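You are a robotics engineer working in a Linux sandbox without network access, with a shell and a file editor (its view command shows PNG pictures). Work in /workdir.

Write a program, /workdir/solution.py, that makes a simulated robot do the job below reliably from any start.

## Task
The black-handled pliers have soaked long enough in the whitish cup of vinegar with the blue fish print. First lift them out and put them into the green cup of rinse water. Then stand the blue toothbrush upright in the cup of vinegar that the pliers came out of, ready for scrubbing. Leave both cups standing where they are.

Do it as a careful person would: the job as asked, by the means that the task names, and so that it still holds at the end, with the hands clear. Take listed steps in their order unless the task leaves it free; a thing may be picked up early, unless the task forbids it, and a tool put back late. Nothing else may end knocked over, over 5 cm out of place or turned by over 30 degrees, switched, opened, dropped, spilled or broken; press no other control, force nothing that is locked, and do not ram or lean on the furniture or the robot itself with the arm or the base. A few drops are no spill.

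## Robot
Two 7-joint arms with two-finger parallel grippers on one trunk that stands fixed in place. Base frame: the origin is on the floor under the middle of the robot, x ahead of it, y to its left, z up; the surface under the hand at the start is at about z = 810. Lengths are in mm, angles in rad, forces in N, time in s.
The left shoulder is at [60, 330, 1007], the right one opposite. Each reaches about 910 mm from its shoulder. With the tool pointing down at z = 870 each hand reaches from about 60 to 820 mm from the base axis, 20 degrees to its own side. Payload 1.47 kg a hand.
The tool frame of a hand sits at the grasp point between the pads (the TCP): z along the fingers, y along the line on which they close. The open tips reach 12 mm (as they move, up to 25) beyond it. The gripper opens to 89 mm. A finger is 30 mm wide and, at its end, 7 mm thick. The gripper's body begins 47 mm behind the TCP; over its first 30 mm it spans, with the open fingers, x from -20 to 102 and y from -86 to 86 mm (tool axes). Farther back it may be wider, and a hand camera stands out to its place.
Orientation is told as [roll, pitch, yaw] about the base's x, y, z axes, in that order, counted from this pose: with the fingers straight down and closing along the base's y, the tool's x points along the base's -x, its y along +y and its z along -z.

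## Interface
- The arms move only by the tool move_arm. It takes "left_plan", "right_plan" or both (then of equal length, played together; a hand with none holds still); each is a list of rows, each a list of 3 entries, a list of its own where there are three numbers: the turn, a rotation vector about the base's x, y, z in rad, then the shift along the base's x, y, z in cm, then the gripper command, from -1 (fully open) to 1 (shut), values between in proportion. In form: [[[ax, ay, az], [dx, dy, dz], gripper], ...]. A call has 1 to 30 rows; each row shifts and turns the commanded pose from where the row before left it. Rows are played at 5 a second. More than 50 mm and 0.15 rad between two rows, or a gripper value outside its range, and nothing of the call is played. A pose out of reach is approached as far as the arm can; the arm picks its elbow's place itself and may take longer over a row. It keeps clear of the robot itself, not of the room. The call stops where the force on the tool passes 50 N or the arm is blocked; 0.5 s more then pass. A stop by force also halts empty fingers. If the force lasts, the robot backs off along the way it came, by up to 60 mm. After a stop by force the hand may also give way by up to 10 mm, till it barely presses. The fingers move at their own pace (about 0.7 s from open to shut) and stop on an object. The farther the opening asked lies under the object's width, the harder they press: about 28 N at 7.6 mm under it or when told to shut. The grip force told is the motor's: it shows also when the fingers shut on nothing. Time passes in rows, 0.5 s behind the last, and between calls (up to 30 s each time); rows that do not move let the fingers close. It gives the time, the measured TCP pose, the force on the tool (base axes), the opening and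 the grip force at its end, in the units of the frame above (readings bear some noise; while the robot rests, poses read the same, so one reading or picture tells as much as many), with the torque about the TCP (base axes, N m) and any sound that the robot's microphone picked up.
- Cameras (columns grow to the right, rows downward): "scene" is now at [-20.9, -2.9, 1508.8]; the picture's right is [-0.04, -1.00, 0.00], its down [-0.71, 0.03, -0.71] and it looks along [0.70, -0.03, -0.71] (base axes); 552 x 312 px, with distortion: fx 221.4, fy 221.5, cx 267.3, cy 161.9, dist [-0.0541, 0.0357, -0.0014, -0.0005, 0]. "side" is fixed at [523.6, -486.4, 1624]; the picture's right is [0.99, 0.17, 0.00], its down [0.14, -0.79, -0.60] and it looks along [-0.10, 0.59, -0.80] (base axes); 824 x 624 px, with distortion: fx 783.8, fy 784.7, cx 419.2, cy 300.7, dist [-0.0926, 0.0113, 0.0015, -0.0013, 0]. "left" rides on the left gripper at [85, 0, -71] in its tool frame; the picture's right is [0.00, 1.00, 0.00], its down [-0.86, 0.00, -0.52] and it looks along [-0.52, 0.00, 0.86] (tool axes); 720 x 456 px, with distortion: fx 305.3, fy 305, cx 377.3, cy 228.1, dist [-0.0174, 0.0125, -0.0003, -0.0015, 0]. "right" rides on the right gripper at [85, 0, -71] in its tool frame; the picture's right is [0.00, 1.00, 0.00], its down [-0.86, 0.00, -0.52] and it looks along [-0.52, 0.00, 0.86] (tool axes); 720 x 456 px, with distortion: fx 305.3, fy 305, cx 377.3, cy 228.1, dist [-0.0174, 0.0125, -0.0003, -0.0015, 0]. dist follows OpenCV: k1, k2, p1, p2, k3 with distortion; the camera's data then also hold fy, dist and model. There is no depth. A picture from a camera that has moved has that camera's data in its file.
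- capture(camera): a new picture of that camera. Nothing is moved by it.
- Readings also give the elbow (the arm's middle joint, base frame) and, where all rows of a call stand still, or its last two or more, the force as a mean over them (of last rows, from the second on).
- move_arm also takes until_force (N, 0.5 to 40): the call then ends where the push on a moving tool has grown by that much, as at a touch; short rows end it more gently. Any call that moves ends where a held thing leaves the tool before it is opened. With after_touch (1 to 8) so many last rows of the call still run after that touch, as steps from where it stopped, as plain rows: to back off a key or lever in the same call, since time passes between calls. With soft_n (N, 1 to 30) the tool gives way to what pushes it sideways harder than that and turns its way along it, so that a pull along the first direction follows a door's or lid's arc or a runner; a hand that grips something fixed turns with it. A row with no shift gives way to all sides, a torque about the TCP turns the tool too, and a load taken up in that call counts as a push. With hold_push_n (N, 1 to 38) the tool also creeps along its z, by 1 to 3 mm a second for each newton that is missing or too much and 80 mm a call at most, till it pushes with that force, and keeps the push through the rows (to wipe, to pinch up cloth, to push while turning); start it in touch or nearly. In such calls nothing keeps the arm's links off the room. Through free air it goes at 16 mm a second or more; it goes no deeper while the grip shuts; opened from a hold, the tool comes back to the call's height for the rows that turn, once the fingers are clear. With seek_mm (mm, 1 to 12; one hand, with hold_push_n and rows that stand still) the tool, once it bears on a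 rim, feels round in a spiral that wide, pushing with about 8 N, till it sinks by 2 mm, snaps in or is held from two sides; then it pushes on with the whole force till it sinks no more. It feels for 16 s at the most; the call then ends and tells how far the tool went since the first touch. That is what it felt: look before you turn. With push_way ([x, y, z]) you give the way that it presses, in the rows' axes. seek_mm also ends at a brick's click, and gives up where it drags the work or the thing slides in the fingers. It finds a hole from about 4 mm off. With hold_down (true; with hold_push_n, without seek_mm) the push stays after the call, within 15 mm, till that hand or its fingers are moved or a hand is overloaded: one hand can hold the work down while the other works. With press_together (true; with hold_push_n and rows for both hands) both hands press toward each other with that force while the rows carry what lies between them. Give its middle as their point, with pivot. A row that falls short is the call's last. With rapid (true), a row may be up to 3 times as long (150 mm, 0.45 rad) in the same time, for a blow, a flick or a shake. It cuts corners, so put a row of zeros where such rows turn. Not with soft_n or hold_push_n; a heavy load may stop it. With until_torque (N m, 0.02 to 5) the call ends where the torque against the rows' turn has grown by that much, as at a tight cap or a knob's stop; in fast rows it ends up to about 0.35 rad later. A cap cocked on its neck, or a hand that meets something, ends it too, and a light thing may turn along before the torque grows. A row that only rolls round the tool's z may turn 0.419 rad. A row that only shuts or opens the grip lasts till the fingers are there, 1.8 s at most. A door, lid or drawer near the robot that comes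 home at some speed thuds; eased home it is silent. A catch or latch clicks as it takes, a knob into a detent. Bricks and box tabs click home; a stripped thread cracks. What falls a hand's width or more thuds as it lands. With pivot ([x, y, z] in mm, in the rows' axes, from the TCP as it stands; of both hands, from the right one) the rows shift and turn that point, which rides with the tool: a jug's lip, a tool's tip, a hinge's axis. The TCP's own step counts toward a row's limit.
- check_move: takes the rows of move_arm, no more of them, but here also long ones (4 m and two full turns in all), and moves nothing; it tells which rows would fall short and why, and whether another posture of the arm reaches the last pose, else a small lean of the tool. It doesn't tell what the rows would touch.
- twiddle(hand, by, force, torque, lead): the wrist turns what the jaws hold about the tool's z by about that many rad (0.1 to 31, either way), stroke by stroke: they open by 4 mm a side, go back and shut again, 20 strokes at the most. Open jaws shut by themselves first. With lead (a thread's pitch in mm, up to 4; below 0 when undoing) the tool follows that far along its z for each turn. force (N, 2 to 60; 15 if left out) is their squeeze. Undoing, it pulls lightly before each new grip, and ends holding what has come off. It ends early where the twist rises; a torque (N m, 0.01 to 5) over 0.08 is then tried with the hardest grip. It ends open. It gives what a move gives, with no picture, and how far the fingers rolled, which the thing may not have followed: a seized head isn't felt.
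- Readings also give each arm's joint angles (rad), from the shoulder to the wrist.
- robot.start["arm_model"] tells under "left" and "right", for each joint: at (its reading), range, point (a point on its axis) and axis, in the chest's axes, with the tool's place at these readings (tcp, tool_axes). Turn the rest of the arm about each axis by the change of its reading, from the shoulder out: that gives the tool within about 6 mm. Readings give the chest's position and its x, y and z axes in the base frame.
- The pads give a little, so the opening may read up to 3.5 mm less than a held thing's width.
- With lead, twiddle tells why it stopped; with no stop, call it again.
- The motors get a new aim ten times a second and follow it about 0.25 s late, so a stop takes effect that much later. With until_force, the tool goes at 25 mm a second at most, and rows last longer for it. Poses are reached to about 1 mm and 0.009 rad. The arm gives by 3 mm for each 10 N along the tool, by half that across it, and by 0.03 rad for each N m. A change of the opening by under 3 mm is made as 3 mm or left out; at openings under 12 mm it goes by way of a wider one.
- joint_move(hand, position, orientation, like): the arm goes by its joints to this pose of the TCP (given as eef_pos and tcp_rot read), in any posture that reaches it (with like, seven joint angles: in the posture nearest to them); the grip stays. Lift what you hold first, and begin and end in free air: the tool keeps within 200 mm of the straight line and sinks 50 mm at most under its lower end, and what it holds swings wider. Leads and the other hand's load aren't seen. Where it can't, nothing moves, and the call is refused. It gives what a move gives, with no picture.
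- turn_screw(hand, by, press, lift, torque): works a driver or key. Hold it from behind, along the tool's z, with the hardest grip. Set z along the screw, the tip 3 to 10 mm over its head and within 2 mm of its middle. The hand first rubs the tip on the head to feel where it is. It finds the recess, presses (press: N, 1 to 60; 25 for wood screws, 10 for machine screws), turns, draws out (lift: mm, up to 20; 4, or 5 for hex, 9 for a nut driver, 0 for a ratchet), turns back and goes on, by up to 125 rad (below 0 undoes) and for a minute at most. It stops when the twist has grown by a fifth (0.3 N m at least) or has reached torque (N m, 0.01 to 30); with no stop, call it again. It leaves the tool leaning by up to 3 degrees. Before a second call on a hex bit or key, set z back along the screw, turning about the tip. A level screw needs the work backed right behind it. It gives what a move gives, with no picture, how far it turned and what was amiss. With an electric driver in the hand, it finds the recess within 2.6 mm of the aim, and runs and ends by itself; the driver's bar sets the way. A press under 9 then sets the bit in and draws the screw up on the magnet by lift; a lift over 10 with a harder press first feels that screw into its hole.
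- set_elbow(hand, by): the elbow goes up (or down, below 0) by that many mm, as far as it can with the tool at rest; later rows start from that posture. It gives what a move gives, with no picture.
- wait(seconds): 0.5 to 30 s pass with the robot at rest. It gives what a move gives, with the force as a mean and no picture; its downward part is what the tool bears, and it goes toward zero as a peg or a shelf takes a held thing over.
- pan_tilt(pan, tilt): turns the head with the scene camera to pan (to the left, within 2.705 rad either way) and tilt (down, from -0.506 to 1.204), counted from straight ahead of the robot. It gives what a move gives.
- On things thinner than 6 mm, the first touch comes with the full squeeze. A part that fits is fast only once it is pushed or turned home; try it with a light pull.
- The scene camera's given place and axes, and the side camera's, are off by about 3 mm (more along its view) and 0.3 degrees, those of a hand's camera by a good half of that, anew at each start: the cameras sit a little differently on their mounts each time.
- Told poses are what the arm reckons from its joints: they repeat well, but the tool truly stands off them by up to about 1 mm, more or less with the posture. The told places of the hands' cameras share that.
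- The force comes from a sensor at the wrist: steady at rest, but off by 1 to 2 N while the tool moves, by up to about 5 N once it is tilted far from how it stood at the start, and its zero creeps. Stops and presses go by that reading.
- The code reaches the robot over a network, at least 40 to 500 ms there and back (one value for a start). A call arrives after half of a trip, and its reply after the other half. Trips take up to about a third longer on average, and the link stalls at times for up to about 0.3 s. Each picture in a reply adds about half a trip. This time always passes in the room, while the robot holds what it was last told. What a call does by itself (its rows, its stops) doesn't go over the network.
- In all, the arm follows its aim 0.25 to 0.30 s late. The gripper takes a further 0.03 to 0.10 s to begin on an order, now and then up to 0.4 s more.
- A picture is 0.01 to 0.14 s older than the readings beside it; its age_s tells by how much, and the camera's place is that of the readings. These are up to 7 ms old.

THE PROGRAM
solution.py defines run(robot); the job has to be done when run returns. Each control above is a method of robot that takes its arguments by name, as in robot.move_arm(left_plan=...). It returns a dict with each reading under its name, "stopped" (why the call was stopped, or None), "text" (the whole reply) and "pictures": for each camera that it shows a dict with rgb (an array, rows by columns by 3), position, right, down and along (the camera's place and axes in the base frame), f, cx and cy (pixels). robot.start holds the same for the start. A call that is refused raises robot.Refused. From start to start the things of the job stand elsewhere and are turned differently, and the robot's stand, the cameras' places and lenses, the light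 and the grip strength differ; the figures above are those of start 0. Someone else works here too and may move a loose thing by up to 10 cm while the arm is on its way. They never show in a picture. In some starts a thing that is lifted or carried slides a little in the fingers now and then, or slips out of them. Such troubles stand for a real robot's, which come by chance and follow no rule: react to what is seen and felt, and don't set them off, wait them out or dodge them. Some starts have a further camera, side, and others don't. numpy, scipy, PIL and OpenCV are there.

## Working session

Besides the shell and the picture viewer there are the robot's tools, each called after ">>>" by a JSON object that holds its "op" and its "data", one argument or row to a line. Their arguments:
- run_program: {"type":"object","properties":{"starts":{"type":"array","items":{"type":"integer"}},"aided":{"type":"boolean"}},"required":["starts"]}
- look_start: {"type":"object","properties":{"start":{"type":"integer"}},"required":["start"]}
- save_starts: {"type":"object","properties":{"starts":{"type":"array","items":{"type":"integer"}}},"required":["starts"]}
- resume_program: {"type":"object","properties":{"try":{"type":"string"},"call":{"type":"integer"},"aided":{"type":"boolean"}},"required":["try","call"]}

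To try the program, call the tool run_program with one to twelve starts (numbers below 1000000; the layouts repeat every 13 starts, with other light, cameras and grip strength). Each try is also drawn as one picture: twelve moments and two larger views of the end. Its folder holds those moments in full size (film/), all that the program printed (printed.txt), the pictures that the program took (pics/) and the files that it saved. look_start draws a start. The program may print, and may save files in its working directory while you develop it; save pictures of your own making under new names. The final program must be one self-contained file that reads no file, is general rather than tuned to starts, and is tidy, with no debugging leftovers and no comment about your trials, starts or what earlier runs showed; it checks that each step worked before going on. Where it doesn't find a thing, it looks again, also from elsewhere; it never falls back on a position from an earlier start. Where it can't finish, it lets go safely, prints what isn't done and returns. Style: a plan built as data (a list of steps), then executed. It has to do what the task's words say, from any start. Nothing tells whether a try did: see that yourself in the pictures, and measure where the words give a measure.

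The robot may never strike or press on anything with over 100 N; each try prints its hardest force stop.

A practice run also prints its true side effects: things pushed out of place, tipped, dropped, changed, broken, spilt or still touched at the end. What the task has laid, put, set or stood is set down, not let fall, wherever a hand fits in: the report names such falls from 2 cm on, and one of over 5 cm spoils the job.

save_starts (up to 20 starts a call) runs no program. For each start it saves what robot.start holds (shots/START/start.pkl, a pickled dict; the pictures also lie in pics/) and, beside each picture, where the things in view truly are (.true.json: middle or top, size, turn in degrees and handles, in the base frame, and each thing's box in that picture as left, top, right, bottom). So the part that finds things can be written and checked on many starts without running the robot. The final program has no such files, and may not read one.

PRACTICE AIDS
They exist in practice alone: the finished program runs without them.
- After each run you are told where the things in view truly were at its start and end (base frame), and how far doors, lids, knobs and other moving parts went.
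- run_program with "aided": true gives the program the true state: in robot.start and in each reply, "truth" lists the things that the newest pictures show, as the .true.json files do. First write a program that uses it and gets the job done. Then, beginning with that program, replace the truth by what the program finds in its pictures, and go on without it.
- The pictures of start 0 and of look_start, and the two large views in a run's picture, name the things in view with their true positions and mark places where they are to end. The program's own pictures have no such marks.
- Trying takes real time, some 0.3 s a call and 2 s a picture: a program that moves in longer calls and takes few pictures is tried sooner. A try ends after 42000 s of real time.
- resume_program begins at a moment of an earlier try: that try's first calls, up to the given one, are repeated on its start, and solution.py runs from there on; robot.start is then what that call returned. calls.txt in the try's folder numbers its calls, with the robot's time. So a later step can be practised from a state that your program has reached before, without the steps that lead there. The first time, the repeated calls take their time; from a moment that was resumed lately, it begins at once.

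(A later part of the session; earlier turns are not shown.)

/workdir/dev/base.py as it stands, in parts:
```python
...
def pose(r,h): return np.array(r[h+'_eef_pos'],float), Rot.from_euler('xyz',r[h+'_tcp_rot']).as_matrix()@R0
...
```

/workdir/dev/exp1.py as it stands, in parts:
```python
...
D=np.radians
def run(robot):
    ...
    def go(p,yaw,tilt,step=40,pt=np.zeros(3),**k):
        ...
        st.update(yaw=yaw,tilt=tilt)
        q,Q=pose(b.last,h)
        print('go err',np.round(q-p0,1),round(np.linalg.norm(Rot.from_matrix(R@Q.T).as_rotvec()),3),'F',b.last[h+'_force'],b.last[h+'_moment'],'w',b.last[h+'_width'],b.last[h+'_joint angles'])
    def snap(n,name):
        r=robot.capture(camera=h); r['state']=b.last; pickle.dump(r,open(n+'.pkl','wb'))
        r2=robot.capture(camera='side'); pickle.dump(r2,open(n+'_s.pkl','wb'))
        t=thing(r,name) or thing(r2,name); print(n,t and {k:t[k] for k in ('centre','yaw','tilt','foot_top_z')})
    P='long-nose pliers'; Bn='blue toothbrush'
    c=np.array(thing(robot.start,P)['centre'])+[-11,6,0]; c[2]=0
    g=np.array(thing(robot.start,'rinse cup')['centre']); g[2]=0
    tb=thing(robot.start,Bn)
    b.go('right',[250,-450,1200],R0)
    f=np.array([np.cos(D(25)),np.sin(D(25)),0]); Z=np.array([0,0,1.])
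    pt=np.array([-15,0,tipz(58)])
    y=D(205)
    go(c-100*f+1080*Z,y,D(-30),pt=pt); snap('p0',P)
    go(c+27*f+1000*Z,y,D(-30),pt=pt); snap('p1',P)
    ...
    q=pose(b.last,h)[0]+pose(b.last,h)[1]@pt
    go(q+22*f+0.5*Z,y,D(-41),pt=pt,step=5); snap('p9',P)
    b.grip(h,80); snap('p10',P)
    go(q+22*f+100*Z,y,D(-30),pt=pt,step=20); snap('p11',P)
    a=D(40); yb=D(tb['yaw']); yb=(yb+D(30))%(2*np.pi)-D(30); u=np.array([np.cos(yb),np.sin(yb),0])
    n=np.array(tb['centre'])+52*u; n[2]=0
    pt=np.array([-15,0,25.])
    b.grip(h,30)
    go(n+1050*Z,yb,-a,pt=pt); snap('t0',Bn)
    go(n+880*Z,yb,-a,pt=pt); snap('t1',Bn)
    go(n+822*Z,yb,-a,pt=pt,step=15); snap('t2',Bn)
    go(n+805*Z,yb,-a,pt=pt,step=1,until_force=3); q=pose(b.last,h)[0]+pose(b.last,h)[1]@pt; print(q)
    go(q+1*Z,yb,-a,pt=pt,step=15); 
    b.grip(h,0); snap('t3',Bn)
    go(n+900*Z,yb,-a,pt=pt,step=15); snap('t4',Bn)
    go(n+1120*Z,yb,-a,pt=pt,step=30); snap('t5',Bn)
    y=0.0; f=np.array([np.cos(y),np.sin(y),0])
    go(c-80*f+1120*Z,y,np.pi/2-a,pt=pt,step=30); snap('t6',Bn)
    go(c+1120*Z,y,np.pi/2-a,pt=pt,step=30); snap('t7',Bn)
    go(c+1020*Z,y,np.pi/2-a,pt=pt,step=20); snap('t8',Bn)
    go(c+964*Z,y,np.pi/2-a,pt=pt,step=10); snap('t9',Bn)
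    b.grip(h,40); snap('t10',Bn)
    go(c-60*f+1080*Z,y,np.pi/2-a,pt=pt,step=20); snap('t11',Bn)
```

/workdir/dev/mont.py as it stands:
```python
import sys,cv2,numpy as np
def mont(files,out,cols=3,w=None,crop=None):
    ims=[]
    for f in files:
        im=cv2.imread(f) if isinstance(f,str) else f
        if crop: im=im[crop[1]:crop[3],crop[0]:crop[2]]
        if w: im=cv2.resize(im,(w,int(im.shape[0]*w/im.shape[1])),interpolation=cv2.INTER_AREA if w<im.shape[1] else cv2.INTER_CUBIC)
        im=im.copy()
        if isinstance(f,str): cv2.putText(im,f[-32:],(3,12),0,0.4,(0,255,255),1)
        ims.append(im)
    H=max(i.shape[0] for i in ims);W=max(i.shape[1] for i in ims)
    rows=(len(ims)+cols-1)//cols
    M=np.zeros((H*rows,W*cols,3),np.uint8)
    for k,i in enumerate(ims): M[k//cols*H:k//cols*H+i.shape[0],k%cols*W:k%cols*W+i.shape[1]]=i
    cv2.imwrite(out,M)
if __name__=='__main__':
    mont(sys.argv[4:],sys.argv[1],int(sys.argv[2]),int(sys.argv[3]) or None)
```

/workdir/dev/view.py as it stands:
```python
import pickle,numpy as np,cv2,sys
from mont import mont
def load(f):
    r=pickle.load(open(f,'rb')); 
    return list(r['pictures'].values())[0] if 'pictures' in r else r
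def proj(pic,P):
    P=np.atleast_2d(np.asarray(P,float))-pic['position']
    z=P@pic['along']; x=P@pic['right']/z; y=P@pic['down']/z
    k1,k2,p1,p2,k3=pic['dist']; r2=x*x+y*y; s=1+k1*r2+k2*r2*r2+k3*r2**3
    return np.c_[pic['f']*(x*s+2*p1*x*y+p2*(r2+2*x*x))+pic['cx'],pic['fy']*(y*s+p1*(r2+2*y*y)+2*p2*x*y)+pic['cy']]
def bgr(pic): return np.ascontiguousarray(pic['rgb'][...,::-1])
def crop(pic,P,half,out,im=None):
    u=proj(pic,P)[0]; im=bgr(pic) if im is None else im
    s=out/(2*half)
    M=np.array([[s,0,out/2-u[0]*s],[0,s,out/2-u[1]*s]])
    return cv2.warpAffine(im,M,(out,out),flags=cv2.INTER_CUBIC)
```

View /workdir/dev/m1.png

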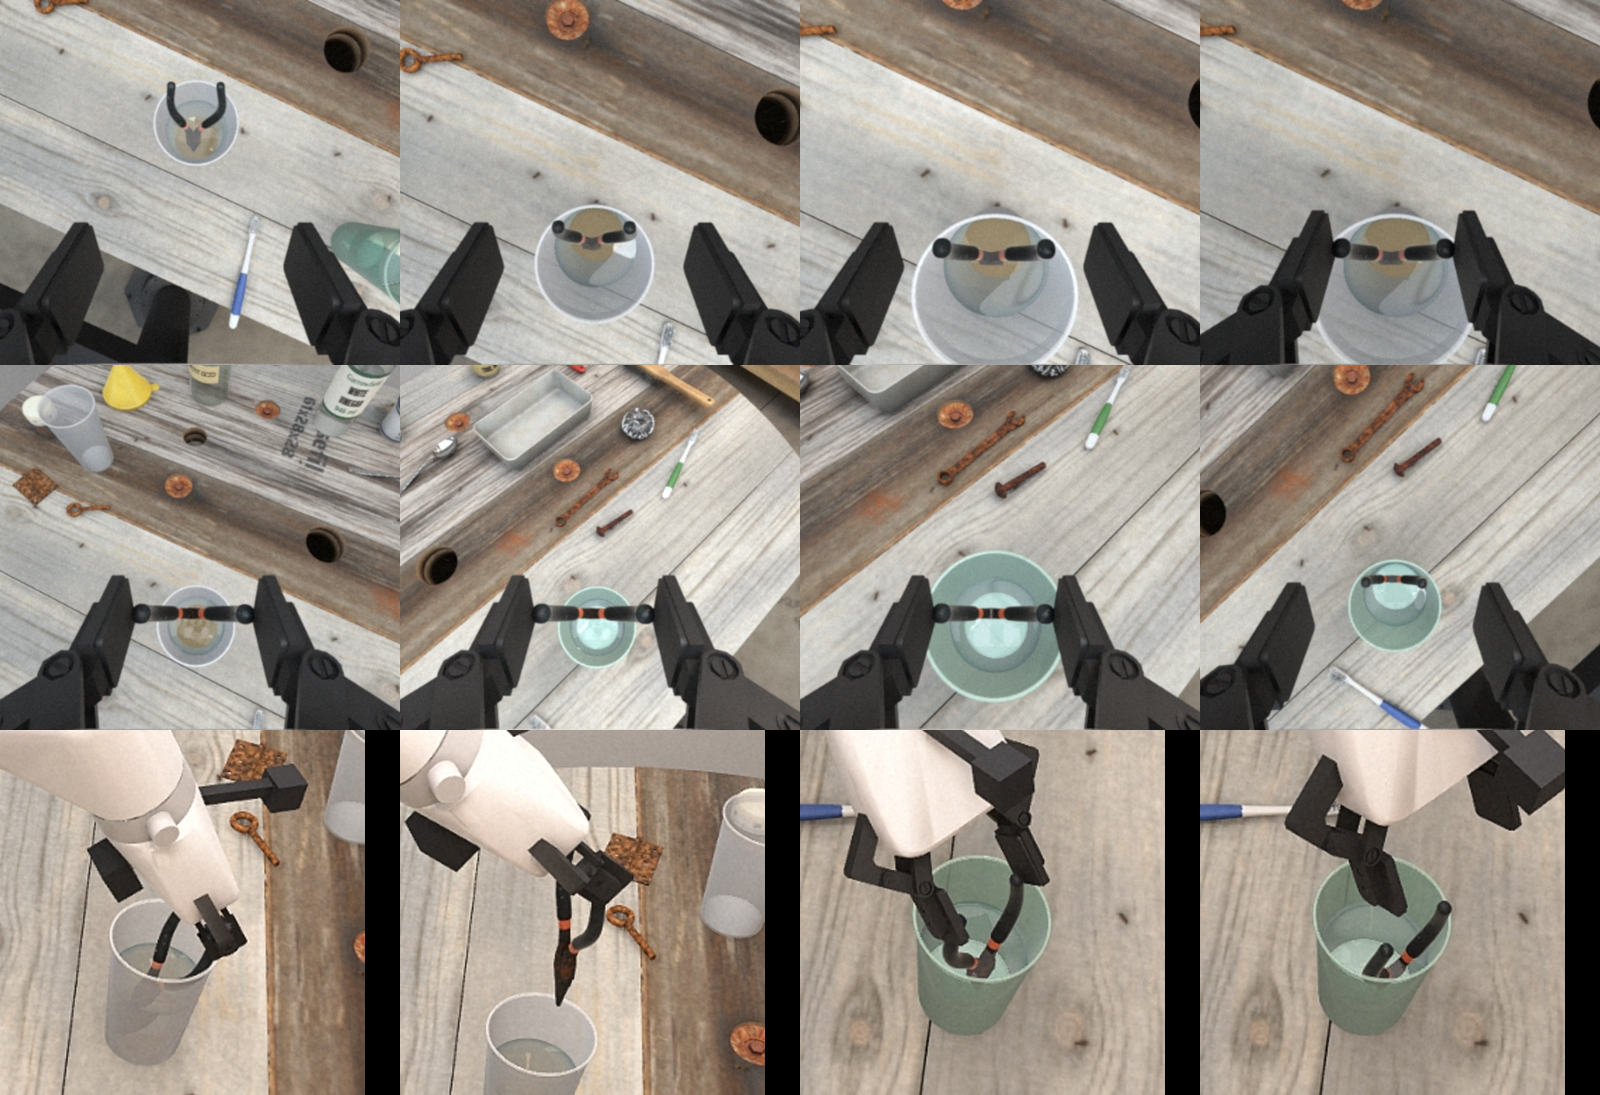

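```bash
cd /workdir; tail -7 runs/004_start0/calls.txt; python3 - <<'E'
s=open('dev/exp1.py').read()
i=s.index("    c=np.array(thing"); j=s.index("    a=D(40)")
s=s[:i]+"""    c=np.array([611,160,0.]); tb={'centre':[448,-2,818],'yaw':13}; Z=np.array([0,0,1.]); st.update(yaw=D(137),tilt=D(-30))
"""+s[j:]
s=s.replace("a=D(40)","a=D(25)").replace("go(n+1050*Z,yb,-a,pt=pt)","go(n+1050*Z,yb,0,pt=pt)").replace("go(n+1120*Z,yb,-a,pt=pt,step=30)","go(n+1120*Z,yb,0,pt=pt,step=30)").replace("np.pi/2-a","np.pi/2-a-D(8)").replace("y=0.0;","y=D(-17);").replace("c+1120*Z","c-21*f+1120*Z").replace("c+1020*Z","c-21*f+1020*Z").replace("c+964*Z","c-21*f+962*Z")
open('dev/exp2.py','w').write(s)
E
cat dev/base.py dev/exp2.py > solution.py
```

```text
35 36.4 s move_arm
36 36.5 s capture
37 36.6 s capture
38 37.9 s move_arm
39 41.8 s move_arm
40 41.9 s capture
41 42.1 s capture
```

>>> {"op": "resume_program", "data": {
  "try": "004_start0",
  "call": 38,
  "aided": true
}}

```text
start 0: the program ran to its end; ended at 71 s after 39 calls; force stops 0; side effects: none; picture: runs/005_start0/film.png
truly, at the start (base frame, mm): long-nose pliers middle [622.0, 154.0, 889.0], turned -155.0 degrees; rinse cup middle [567.0, -144.0, 877.0], turned 76.0 degrees; blue toothbrush middle [448.0, -2.0, 818.0], turned 13.0 degrees; pliers handle middle [613.0, 178.0, 893.0], turned to -0.0 degrees (shut 0.0, open 42.0); fish print cup middle [611.0, 160.0, 877.0], turned -90.0 degrees
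truly, at the end (base frame, mm): long-nose pliers middle [574.0, -165.0, 893.0], turned 138.0 degrees; rinse cup middle [567.0, -144.0, 877.0], turned 76.0 degrees; blue toothbrush middle [491.0, -50.0, 818.0], turned 2.0 degrees; soak cup top [606.0, 161.0, 814.0], turned -90.0 degrees; fish print cup middle [606.0, 161.0, 877.0], turned -90.0 degrees; pliers handle middle [593.0, -147.0, 898.0], turned to 0.0 degrees (shut 0.0, open 42.0); dry leaf scrap middle [828.0, 274.0, 811.0], turned -90.0 degrees; eye bolt middle [720.0, 450.0, 814.0], turned -60.0 degrees
truly, parts that move: pliers handle turns from 0 (shut) to 42 (open) degrees: -0 at the start, -0 to -0 on the way, 0 at the end
3.0, 'tilt': 0, 'foot_top_z': [810.0, 827.0]}
go err [-0.1  0.7 -0.8] 0.005 F [0.4, 0.3, 0.2] [-0.03, 0.04, 0.03] w 30.5 [0.405, 0.616, 0.138, 1.524, 0.225, 1.335, -2.473]
t2 {'centre': [491.0, -50.0, 818.0], 'yaw': 2.0, 'tilt': 0, 'foot_top_z': [810.0, 827.0]}
STOP stopped in row 14 (left hand): the force on the tool changed by as much as was asked; the commanded pose now lies on the row's line, as far along as the tool got
go err [0.1 1.1 4.5] 0.005 F [0.4, 0.1, 0.7] [-0.01, 0.06, 0.0] w 30.5 [0.408, 0.632, 0.138, 1.531, 0.218, 1.314, -2.471]
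[498.73121818  10.91158429 809.50432289]
go err [ 0.1 -0.   0.7] 0.01 F [0.0, 0.1, 0.2] [-0.02, -0.03, 0.02] w 30.5 [0.405, 0.62, 0.14, 1.546, 0.222, 1.3, -2.478]
grip left 0 0.0 20.9 [0.2, 0.0, 0.2]
t3 {'centre': [491.0, -50.0, 818.0], 'yaw': 2.0, 'tilt': 0, 'foot_top_z': [810.0, 827.0]}
go err [-0.2 -0.6 -0.8] 0.006 F [-0.1, 0.2, -0.1] [-0.03, -0.01, 0.02] w 0.0 [0.391, 0.548, 0.161, 1.407, 0.215, 1.518, -2.417]
t4 {'centre': [491.0, -50.0, 818.0], 'yaw': 2.0, 'tilt': 0, 'foot_top_z': [810.0, 827.0]}
go err [ 0.  -0.  -0.5] 0.004 F [-0.2, 0.0, -0.5] [0.0, -0.04, 0.01] w 0.0 [0.506, 0.265, 0.188, 1.197, -0.049, 1.686, -2.234]
t5 {'centre': [491.0, -50.0, 818.0], 'yaw': 2.0, 'tilt': 0, 'foot_top_z': [810.0, 827.0]}
go err [ 0.5 -0.5  0.9] 0.006 F [0.1, 0.1, -0.5] [-0.02, -0.04, -0.02] w 0.0 [0.464, -0.599, -0.215, 2.621, -0.466, 0.119, -2.784]
t6 {'centre': [491.0, -50.0, 818.0], 'yaw': 2.0, 'tilt': 0, 'foot_top_z': [810.0, 827.0]}
go err [-0.2  0.7 -0.3] 0.005 F [0.2, 0.0, 0.1] [0.0, 0.02, 0.01] w 0.0 [0.555, -0.375, -0.309, 2.443, -0.536, 0.075, -2.717]
t7 {'centre': [491.0, -50.0, 818.0], 'yaw': 2.0, 'tilt': 0, 'foot_top_z': [810.0, 827.0]}
go err [-0.5 -0.2 -0. ] 0.003 F [0.3, 0.0, -0.1] [0.0, 0.0, -0.01] w 0.0 [-0.23, -0.194, 0.389, 2.595, -0.538, -0.314, -2.644]
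t8 {'centre': [491.0, -50.0, 818.0], 'yaw': 2.0, 'tilt': 0, 'foot_top_z': [810.0, 827.0]}
go err [ 1.  -0.7  1. ] 0.009 F [0.7, 0.2, 2.5] [-0.01, -0.03, 0.0] w 0.0 [-1.431, -0.342, 1.506, 2.602, -0.665, -0.623, -2.388]
t9 {'centre': [491.0, -50.0, 818.0], 'yaw': 2.0, 'tilt': 0, 'foot_top_z': [810.0, 827.0]}
grip left 40 39.5 0.1 [0.8, -0.1, 3.1]
t10 {'centre': [491.0, -50.0, 818.0], 'yaw': 2.0, 'tilt': 0, 'foot_top_z': [810.0, 827.0]}
go err [-0.4  1.1 -0.6] 0.01 F [0.5, 1.1, 0.3] [-0.06, 0.05, -0.12] w 40.0 [-0.789, -0.442, 0.677, 2.318, -1.789, -0.543, -1.333]
t11 {'centre': [491.0, -50.0, 818.0], 'yaw': 2.0, 'tilt': 0, 'foot_top_z': [810.0, 827.0]}
```

```bash
cd /workdir; head -5 runs/005_start0/printed.txt | cut -c1-170; cd dev; python3 -c "
from view import *
d='../runs/005_start0/'
ims=[cv2.resize(bgr(load(d+n+'.pkl'))[:,130:630],None,fx=.8,fy=.8) for n in 't0 t1 t6 t9'.split()]
ims+=[crop(load(d+n+'_s.pkl'),P,230,365) for n,P in (('t2',[500,10,900]),('t8',[560,160,980]),('t9',[560,160,950]),('t11',[560,160,980]))]
mont(ims,'m1.png',4)
"
```

```text
grip left 30 30.5 0.1 [0.1, 0.3, -0.2]
go err [ 0.   0.7 -0.5] 0.006 F [0.3, 0.0, 0.3] [0.01, 0.04, 0.01] w 30.5 [0.503, 0.195, 0.169, 1.496, -0.031, 1.454, -2.248]
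t0 {'centre': [448.0, -2.0, 818.0], 'yaw': 13.0, 'tilt': 0, 'foot_top_z': [810.0, 827.0]}
go err [-0.  -1.2  1.1] 0.003 F [0.1, 0.4, 0.3] [-0.05, 0.01, 0.03] w 30.5 [0.414, 0.56, 0.131, 1.436, 0.225, 1.477, -2.436]
t1 {'centre': [448.0, -2.0, 818.0], 'yaw': 13.0, 'tilt': 0, 'foot_top_z': [810.0, 827.0]}
```

View /workdir/dev/m1.png

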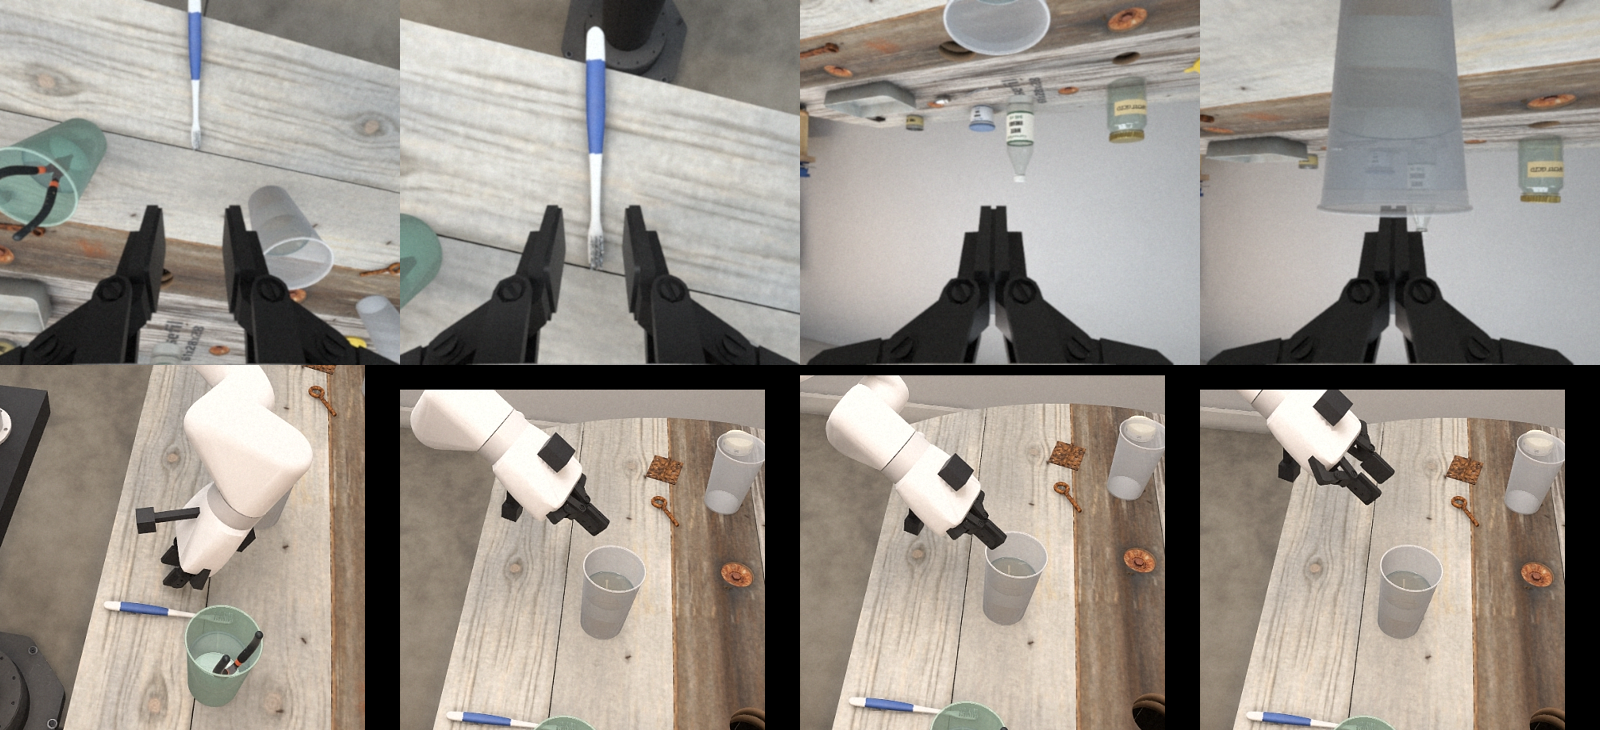

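```bash
cd /workdir/dev; cat > meas.py <<'E'
from view import *
from base import pose
def strip(pic,z,s=5):
    a=np.radians(13); u=np.array([np.cos(a),np.sin(a),0]); v=np.array([-u[1],u[0],0])
    S,L=np.meshgrid(np.arange(-10,200,1/s),np.arange(-20,20,1/s))
    P=np.array([448,-2,z])+(S.ravel()[:,None]-95)*u+L.ravel()[:,None]*v
    q=proj(pic,P).reshape(*S.shape,2).astype(np.float32)
    im=cv2.remap(bgr(pic),q[...,0],q[...,1],cv2.INTER_CUBIC)
    bl=(im[...,0].astype(int)-im[...,2])>35
    w=bl.sum(0)/s; ss=S[0]; print('blue',ss[w>4][[0,-1]].round(1),[(int(k),float(w[np.argmin(abs(ss-k))])) for k in range(28,100,8)])
    for k in range(0,200,10): cv2.line(im,(int((k+10)*s),0),(int((k+10)*s),25 if k%50==0 else 10),(0,0,255),1)
    return im
ims=[strip(load(f),815) for f in ['../runs/005_start0/t1.pkl','../runs/002_start0/t1.pkl','../runs/002_start0/t2.pkl']]
mont(ims,'m1.png',1)
for s in range(0,20,3):
    d=pickle.load(open(f'../shots/{s}/start.pkl','rb'))
    for h in('left','right'):
        p,R=pose(d,h); c=d['pictures'][h]; print(s,h,((c['position']-p)@R).round(1),(c['along']@R).round(3),c['f'],c['cx'],c['cy'],c['rgb'].shape)
E
python3 meas.py
```

```text
blue [22.  94.2] [(28, 15.0), (36, 15.2), (44, 15.0), (52, 15.2), (60, 15.0), (68, 14.6), (76, 13.4), (84, 12.4), (92, 11.0)]
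blue [20.2 92.6] [(28, 16.0), (36, 16.2), (44, 16.2), (52, 16.4), (60, 16.0), (68, 15.2), (76, 14.4), (84, 13.2), (92, 10.8)]
blue [18.4 92.6] [(28, 22.2), (36, 22.2), (44, 22.4), (52, 21.8), (60, 21.6), (68, 20.4), (76, 19.4), (84, 18.2), (92, 12.4)]
0 left [ 85.    0.1 -71. ] [-0.517 -0.001  0.856] 305.3 377.3 228.1 (456, 720, 3)
0 right [ 85.8   0.1 -71. ] [-0.516 -0.001  0.856] 305.3 377.3 228.1 (456, 720, 3)
3 left [ 84.8   0.4 -70.8] [-0.517 -0.     0.856] 305.3 377.3 228.1 (456, 720, 3)
3 right [ 85.8  -0.4 -70.8] [-0.518 -0.001  0.856] 305.3 377.3 228.1 (456, 720, 3)
6 left [ 84.8  -0.1 -70.8] [-0.519  0.     0.855] 305.3 377.3 228.1 (456, 720, 3)
6 right [ 85.6   0.8 -71. ] [-0.518 -0.     0.856] 305.3 377.3 228.1 (456, 720, 3)
9 left [ 85.2  -0.4 -71.1] [-0.517 -0.     0.856] 305.3 377.3 228.1 (456, 720, 3)
9 right [ 84.7   0.8 -70.8] [-0.516 -0.001  0.857] 305.3 377.3 228.1 (456, 720, 3)
12 left [ 84.7  -0.4 -70.8] [-0.515 -0.     0.857] 305.3 377.3 228.1 (456, 720, 3)
12 right [ 85.6   0.8 -70.6] [-0.515 -0.001  0.857] 305.3 377.3 228.1 (456, 720, 3)
15 left [ 84.8  -0.2 -71.1] [-0.518  0.002  0.856] 305.3 377.3 228.1 (456, 720, 3)
15 right [ 85.3   0.9 -71. ] [-0.516  0.002  0.856] 305.3 377.3 228.1 (456, 720, 3)
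18 left [ 85.6   0.1 -70.7] [-0.517  0.001  0.856] 305.3 377.3 228.1 (456, 720, 3)
18 right [ 84.7  -0.4 -70.9] [-0.516  0.     0.857] 305.3 377.3 228.1 (456, 720, 3)
```

View /workdir/dev/m1.png

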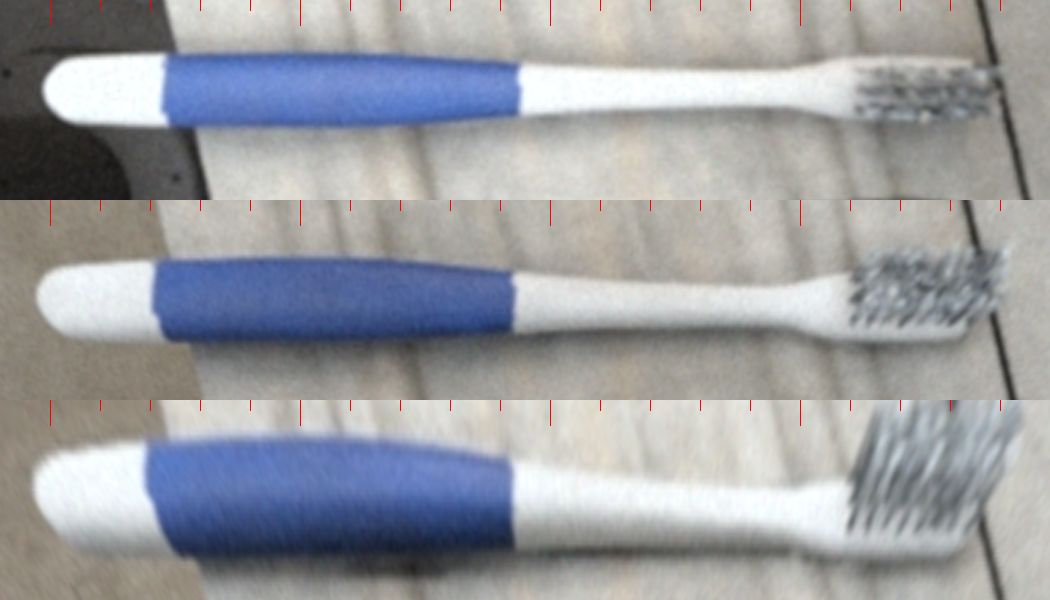

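>>> {"op": "save_starts", "data": {
  "starts": [20,21,22,23,24,25,26,27,28,29,30,31,32,33,34,35,36,37,38,39]
}}

```text
shots/20: start.pkl, pics/000_scene.true.json, pics/000_right.true.json, pics/000_left.true.json, pics/000_side.true.json
shots/21: start.pkl, pics/000_scene.true.json, pics/000_right.true.json, pics/000_left.true.json, pics/000_side.true.json
shots/22: start.pkl, pics/000_scene.true.json, pics/000_right.true.json, pics/000_left.true.json, pics/000_side.true.json
shots/23: start.pkl, pics/000_scene.true.json, pics/000_right.true.json, pics/000_left.true.json, pics/000_side.true.json
shots/24: start.pkl, pics/000_scene.true.json, pics/000_right.true.json, pics/000_left.true.json, pics/000_side.true.json
shots/25: start.pkl, pics/000_scene.true.json, pics/000_right.true.json, pics/000_left.true.json, pics/000_side.true.json
shots/26: start.pkl, pics/000_scene.true.json, pics/000_right.true.json, pics/000_left.true.json, pics/000_side.true.json
shots/27: start.pkl, pics/000_scene.true.json, pics/000_right.true.json, pics/000_left.true.json, pics/000_side.true.json
shots/28: start.pkl, pics/000_scene.true.json, pics/000_right.true.json, pics/000_left.true.json, pics/000_side.true.json
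shots/29: start.pkl, pics/000_scene.true.json, pics/000_right.true.json, pics/000_left.true.json, pics/000_side.true.json
shots/30: start.pkl, pics/000_scene.true.json, pics/000_right.true.json, pics/000_left.true.json, pics/000_side.true.json
shots/31: start.pkl, pics/000_scene.true.json, pics/000_right.true.json, pics/000_left.true.json, pics/000_side.true.json
shots/32: start.pkl, pics/000_scene.true.json, pics/000_right.true.json, pics/000_left.true.json, pics/000_side.true.json
shots/33: start.pkl, pics/000_scene.true.json, pics/000_right.true.json, pics/000_left.true.json, pics/000_side.true.json
shots/34: start.pkl, pics/000_scene.true.json, pics/000_right.true.json, pics/000_left.true.json, pics/000_side.true.json
shots/35: start.pkl, pics/000_scene.true.json, pics/000_right.true.json, pics/000_left.true.json, pics/000_side.true.json
shots/36: start.pkl, pics/000_scene.true.json, pics/000_right.true.json, pics/000_left.true.json, pics/000_side.true.json
shots/37: start.pkl, pics/000_scene.true.json, pics/000_right.true.json, pics/000_left.true.json, pics/000_side.true.json
shots/38: start.pkl, pics/000_scene.true.json, pics/000_right.true.json, pics/000_left.true.json, pics/000_side.true.json
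shots/39: start.pkl, pics/000_scene.true.json, pics/000_right.true.json, pics/000_left.true.json, pics/000_side.true.json
```

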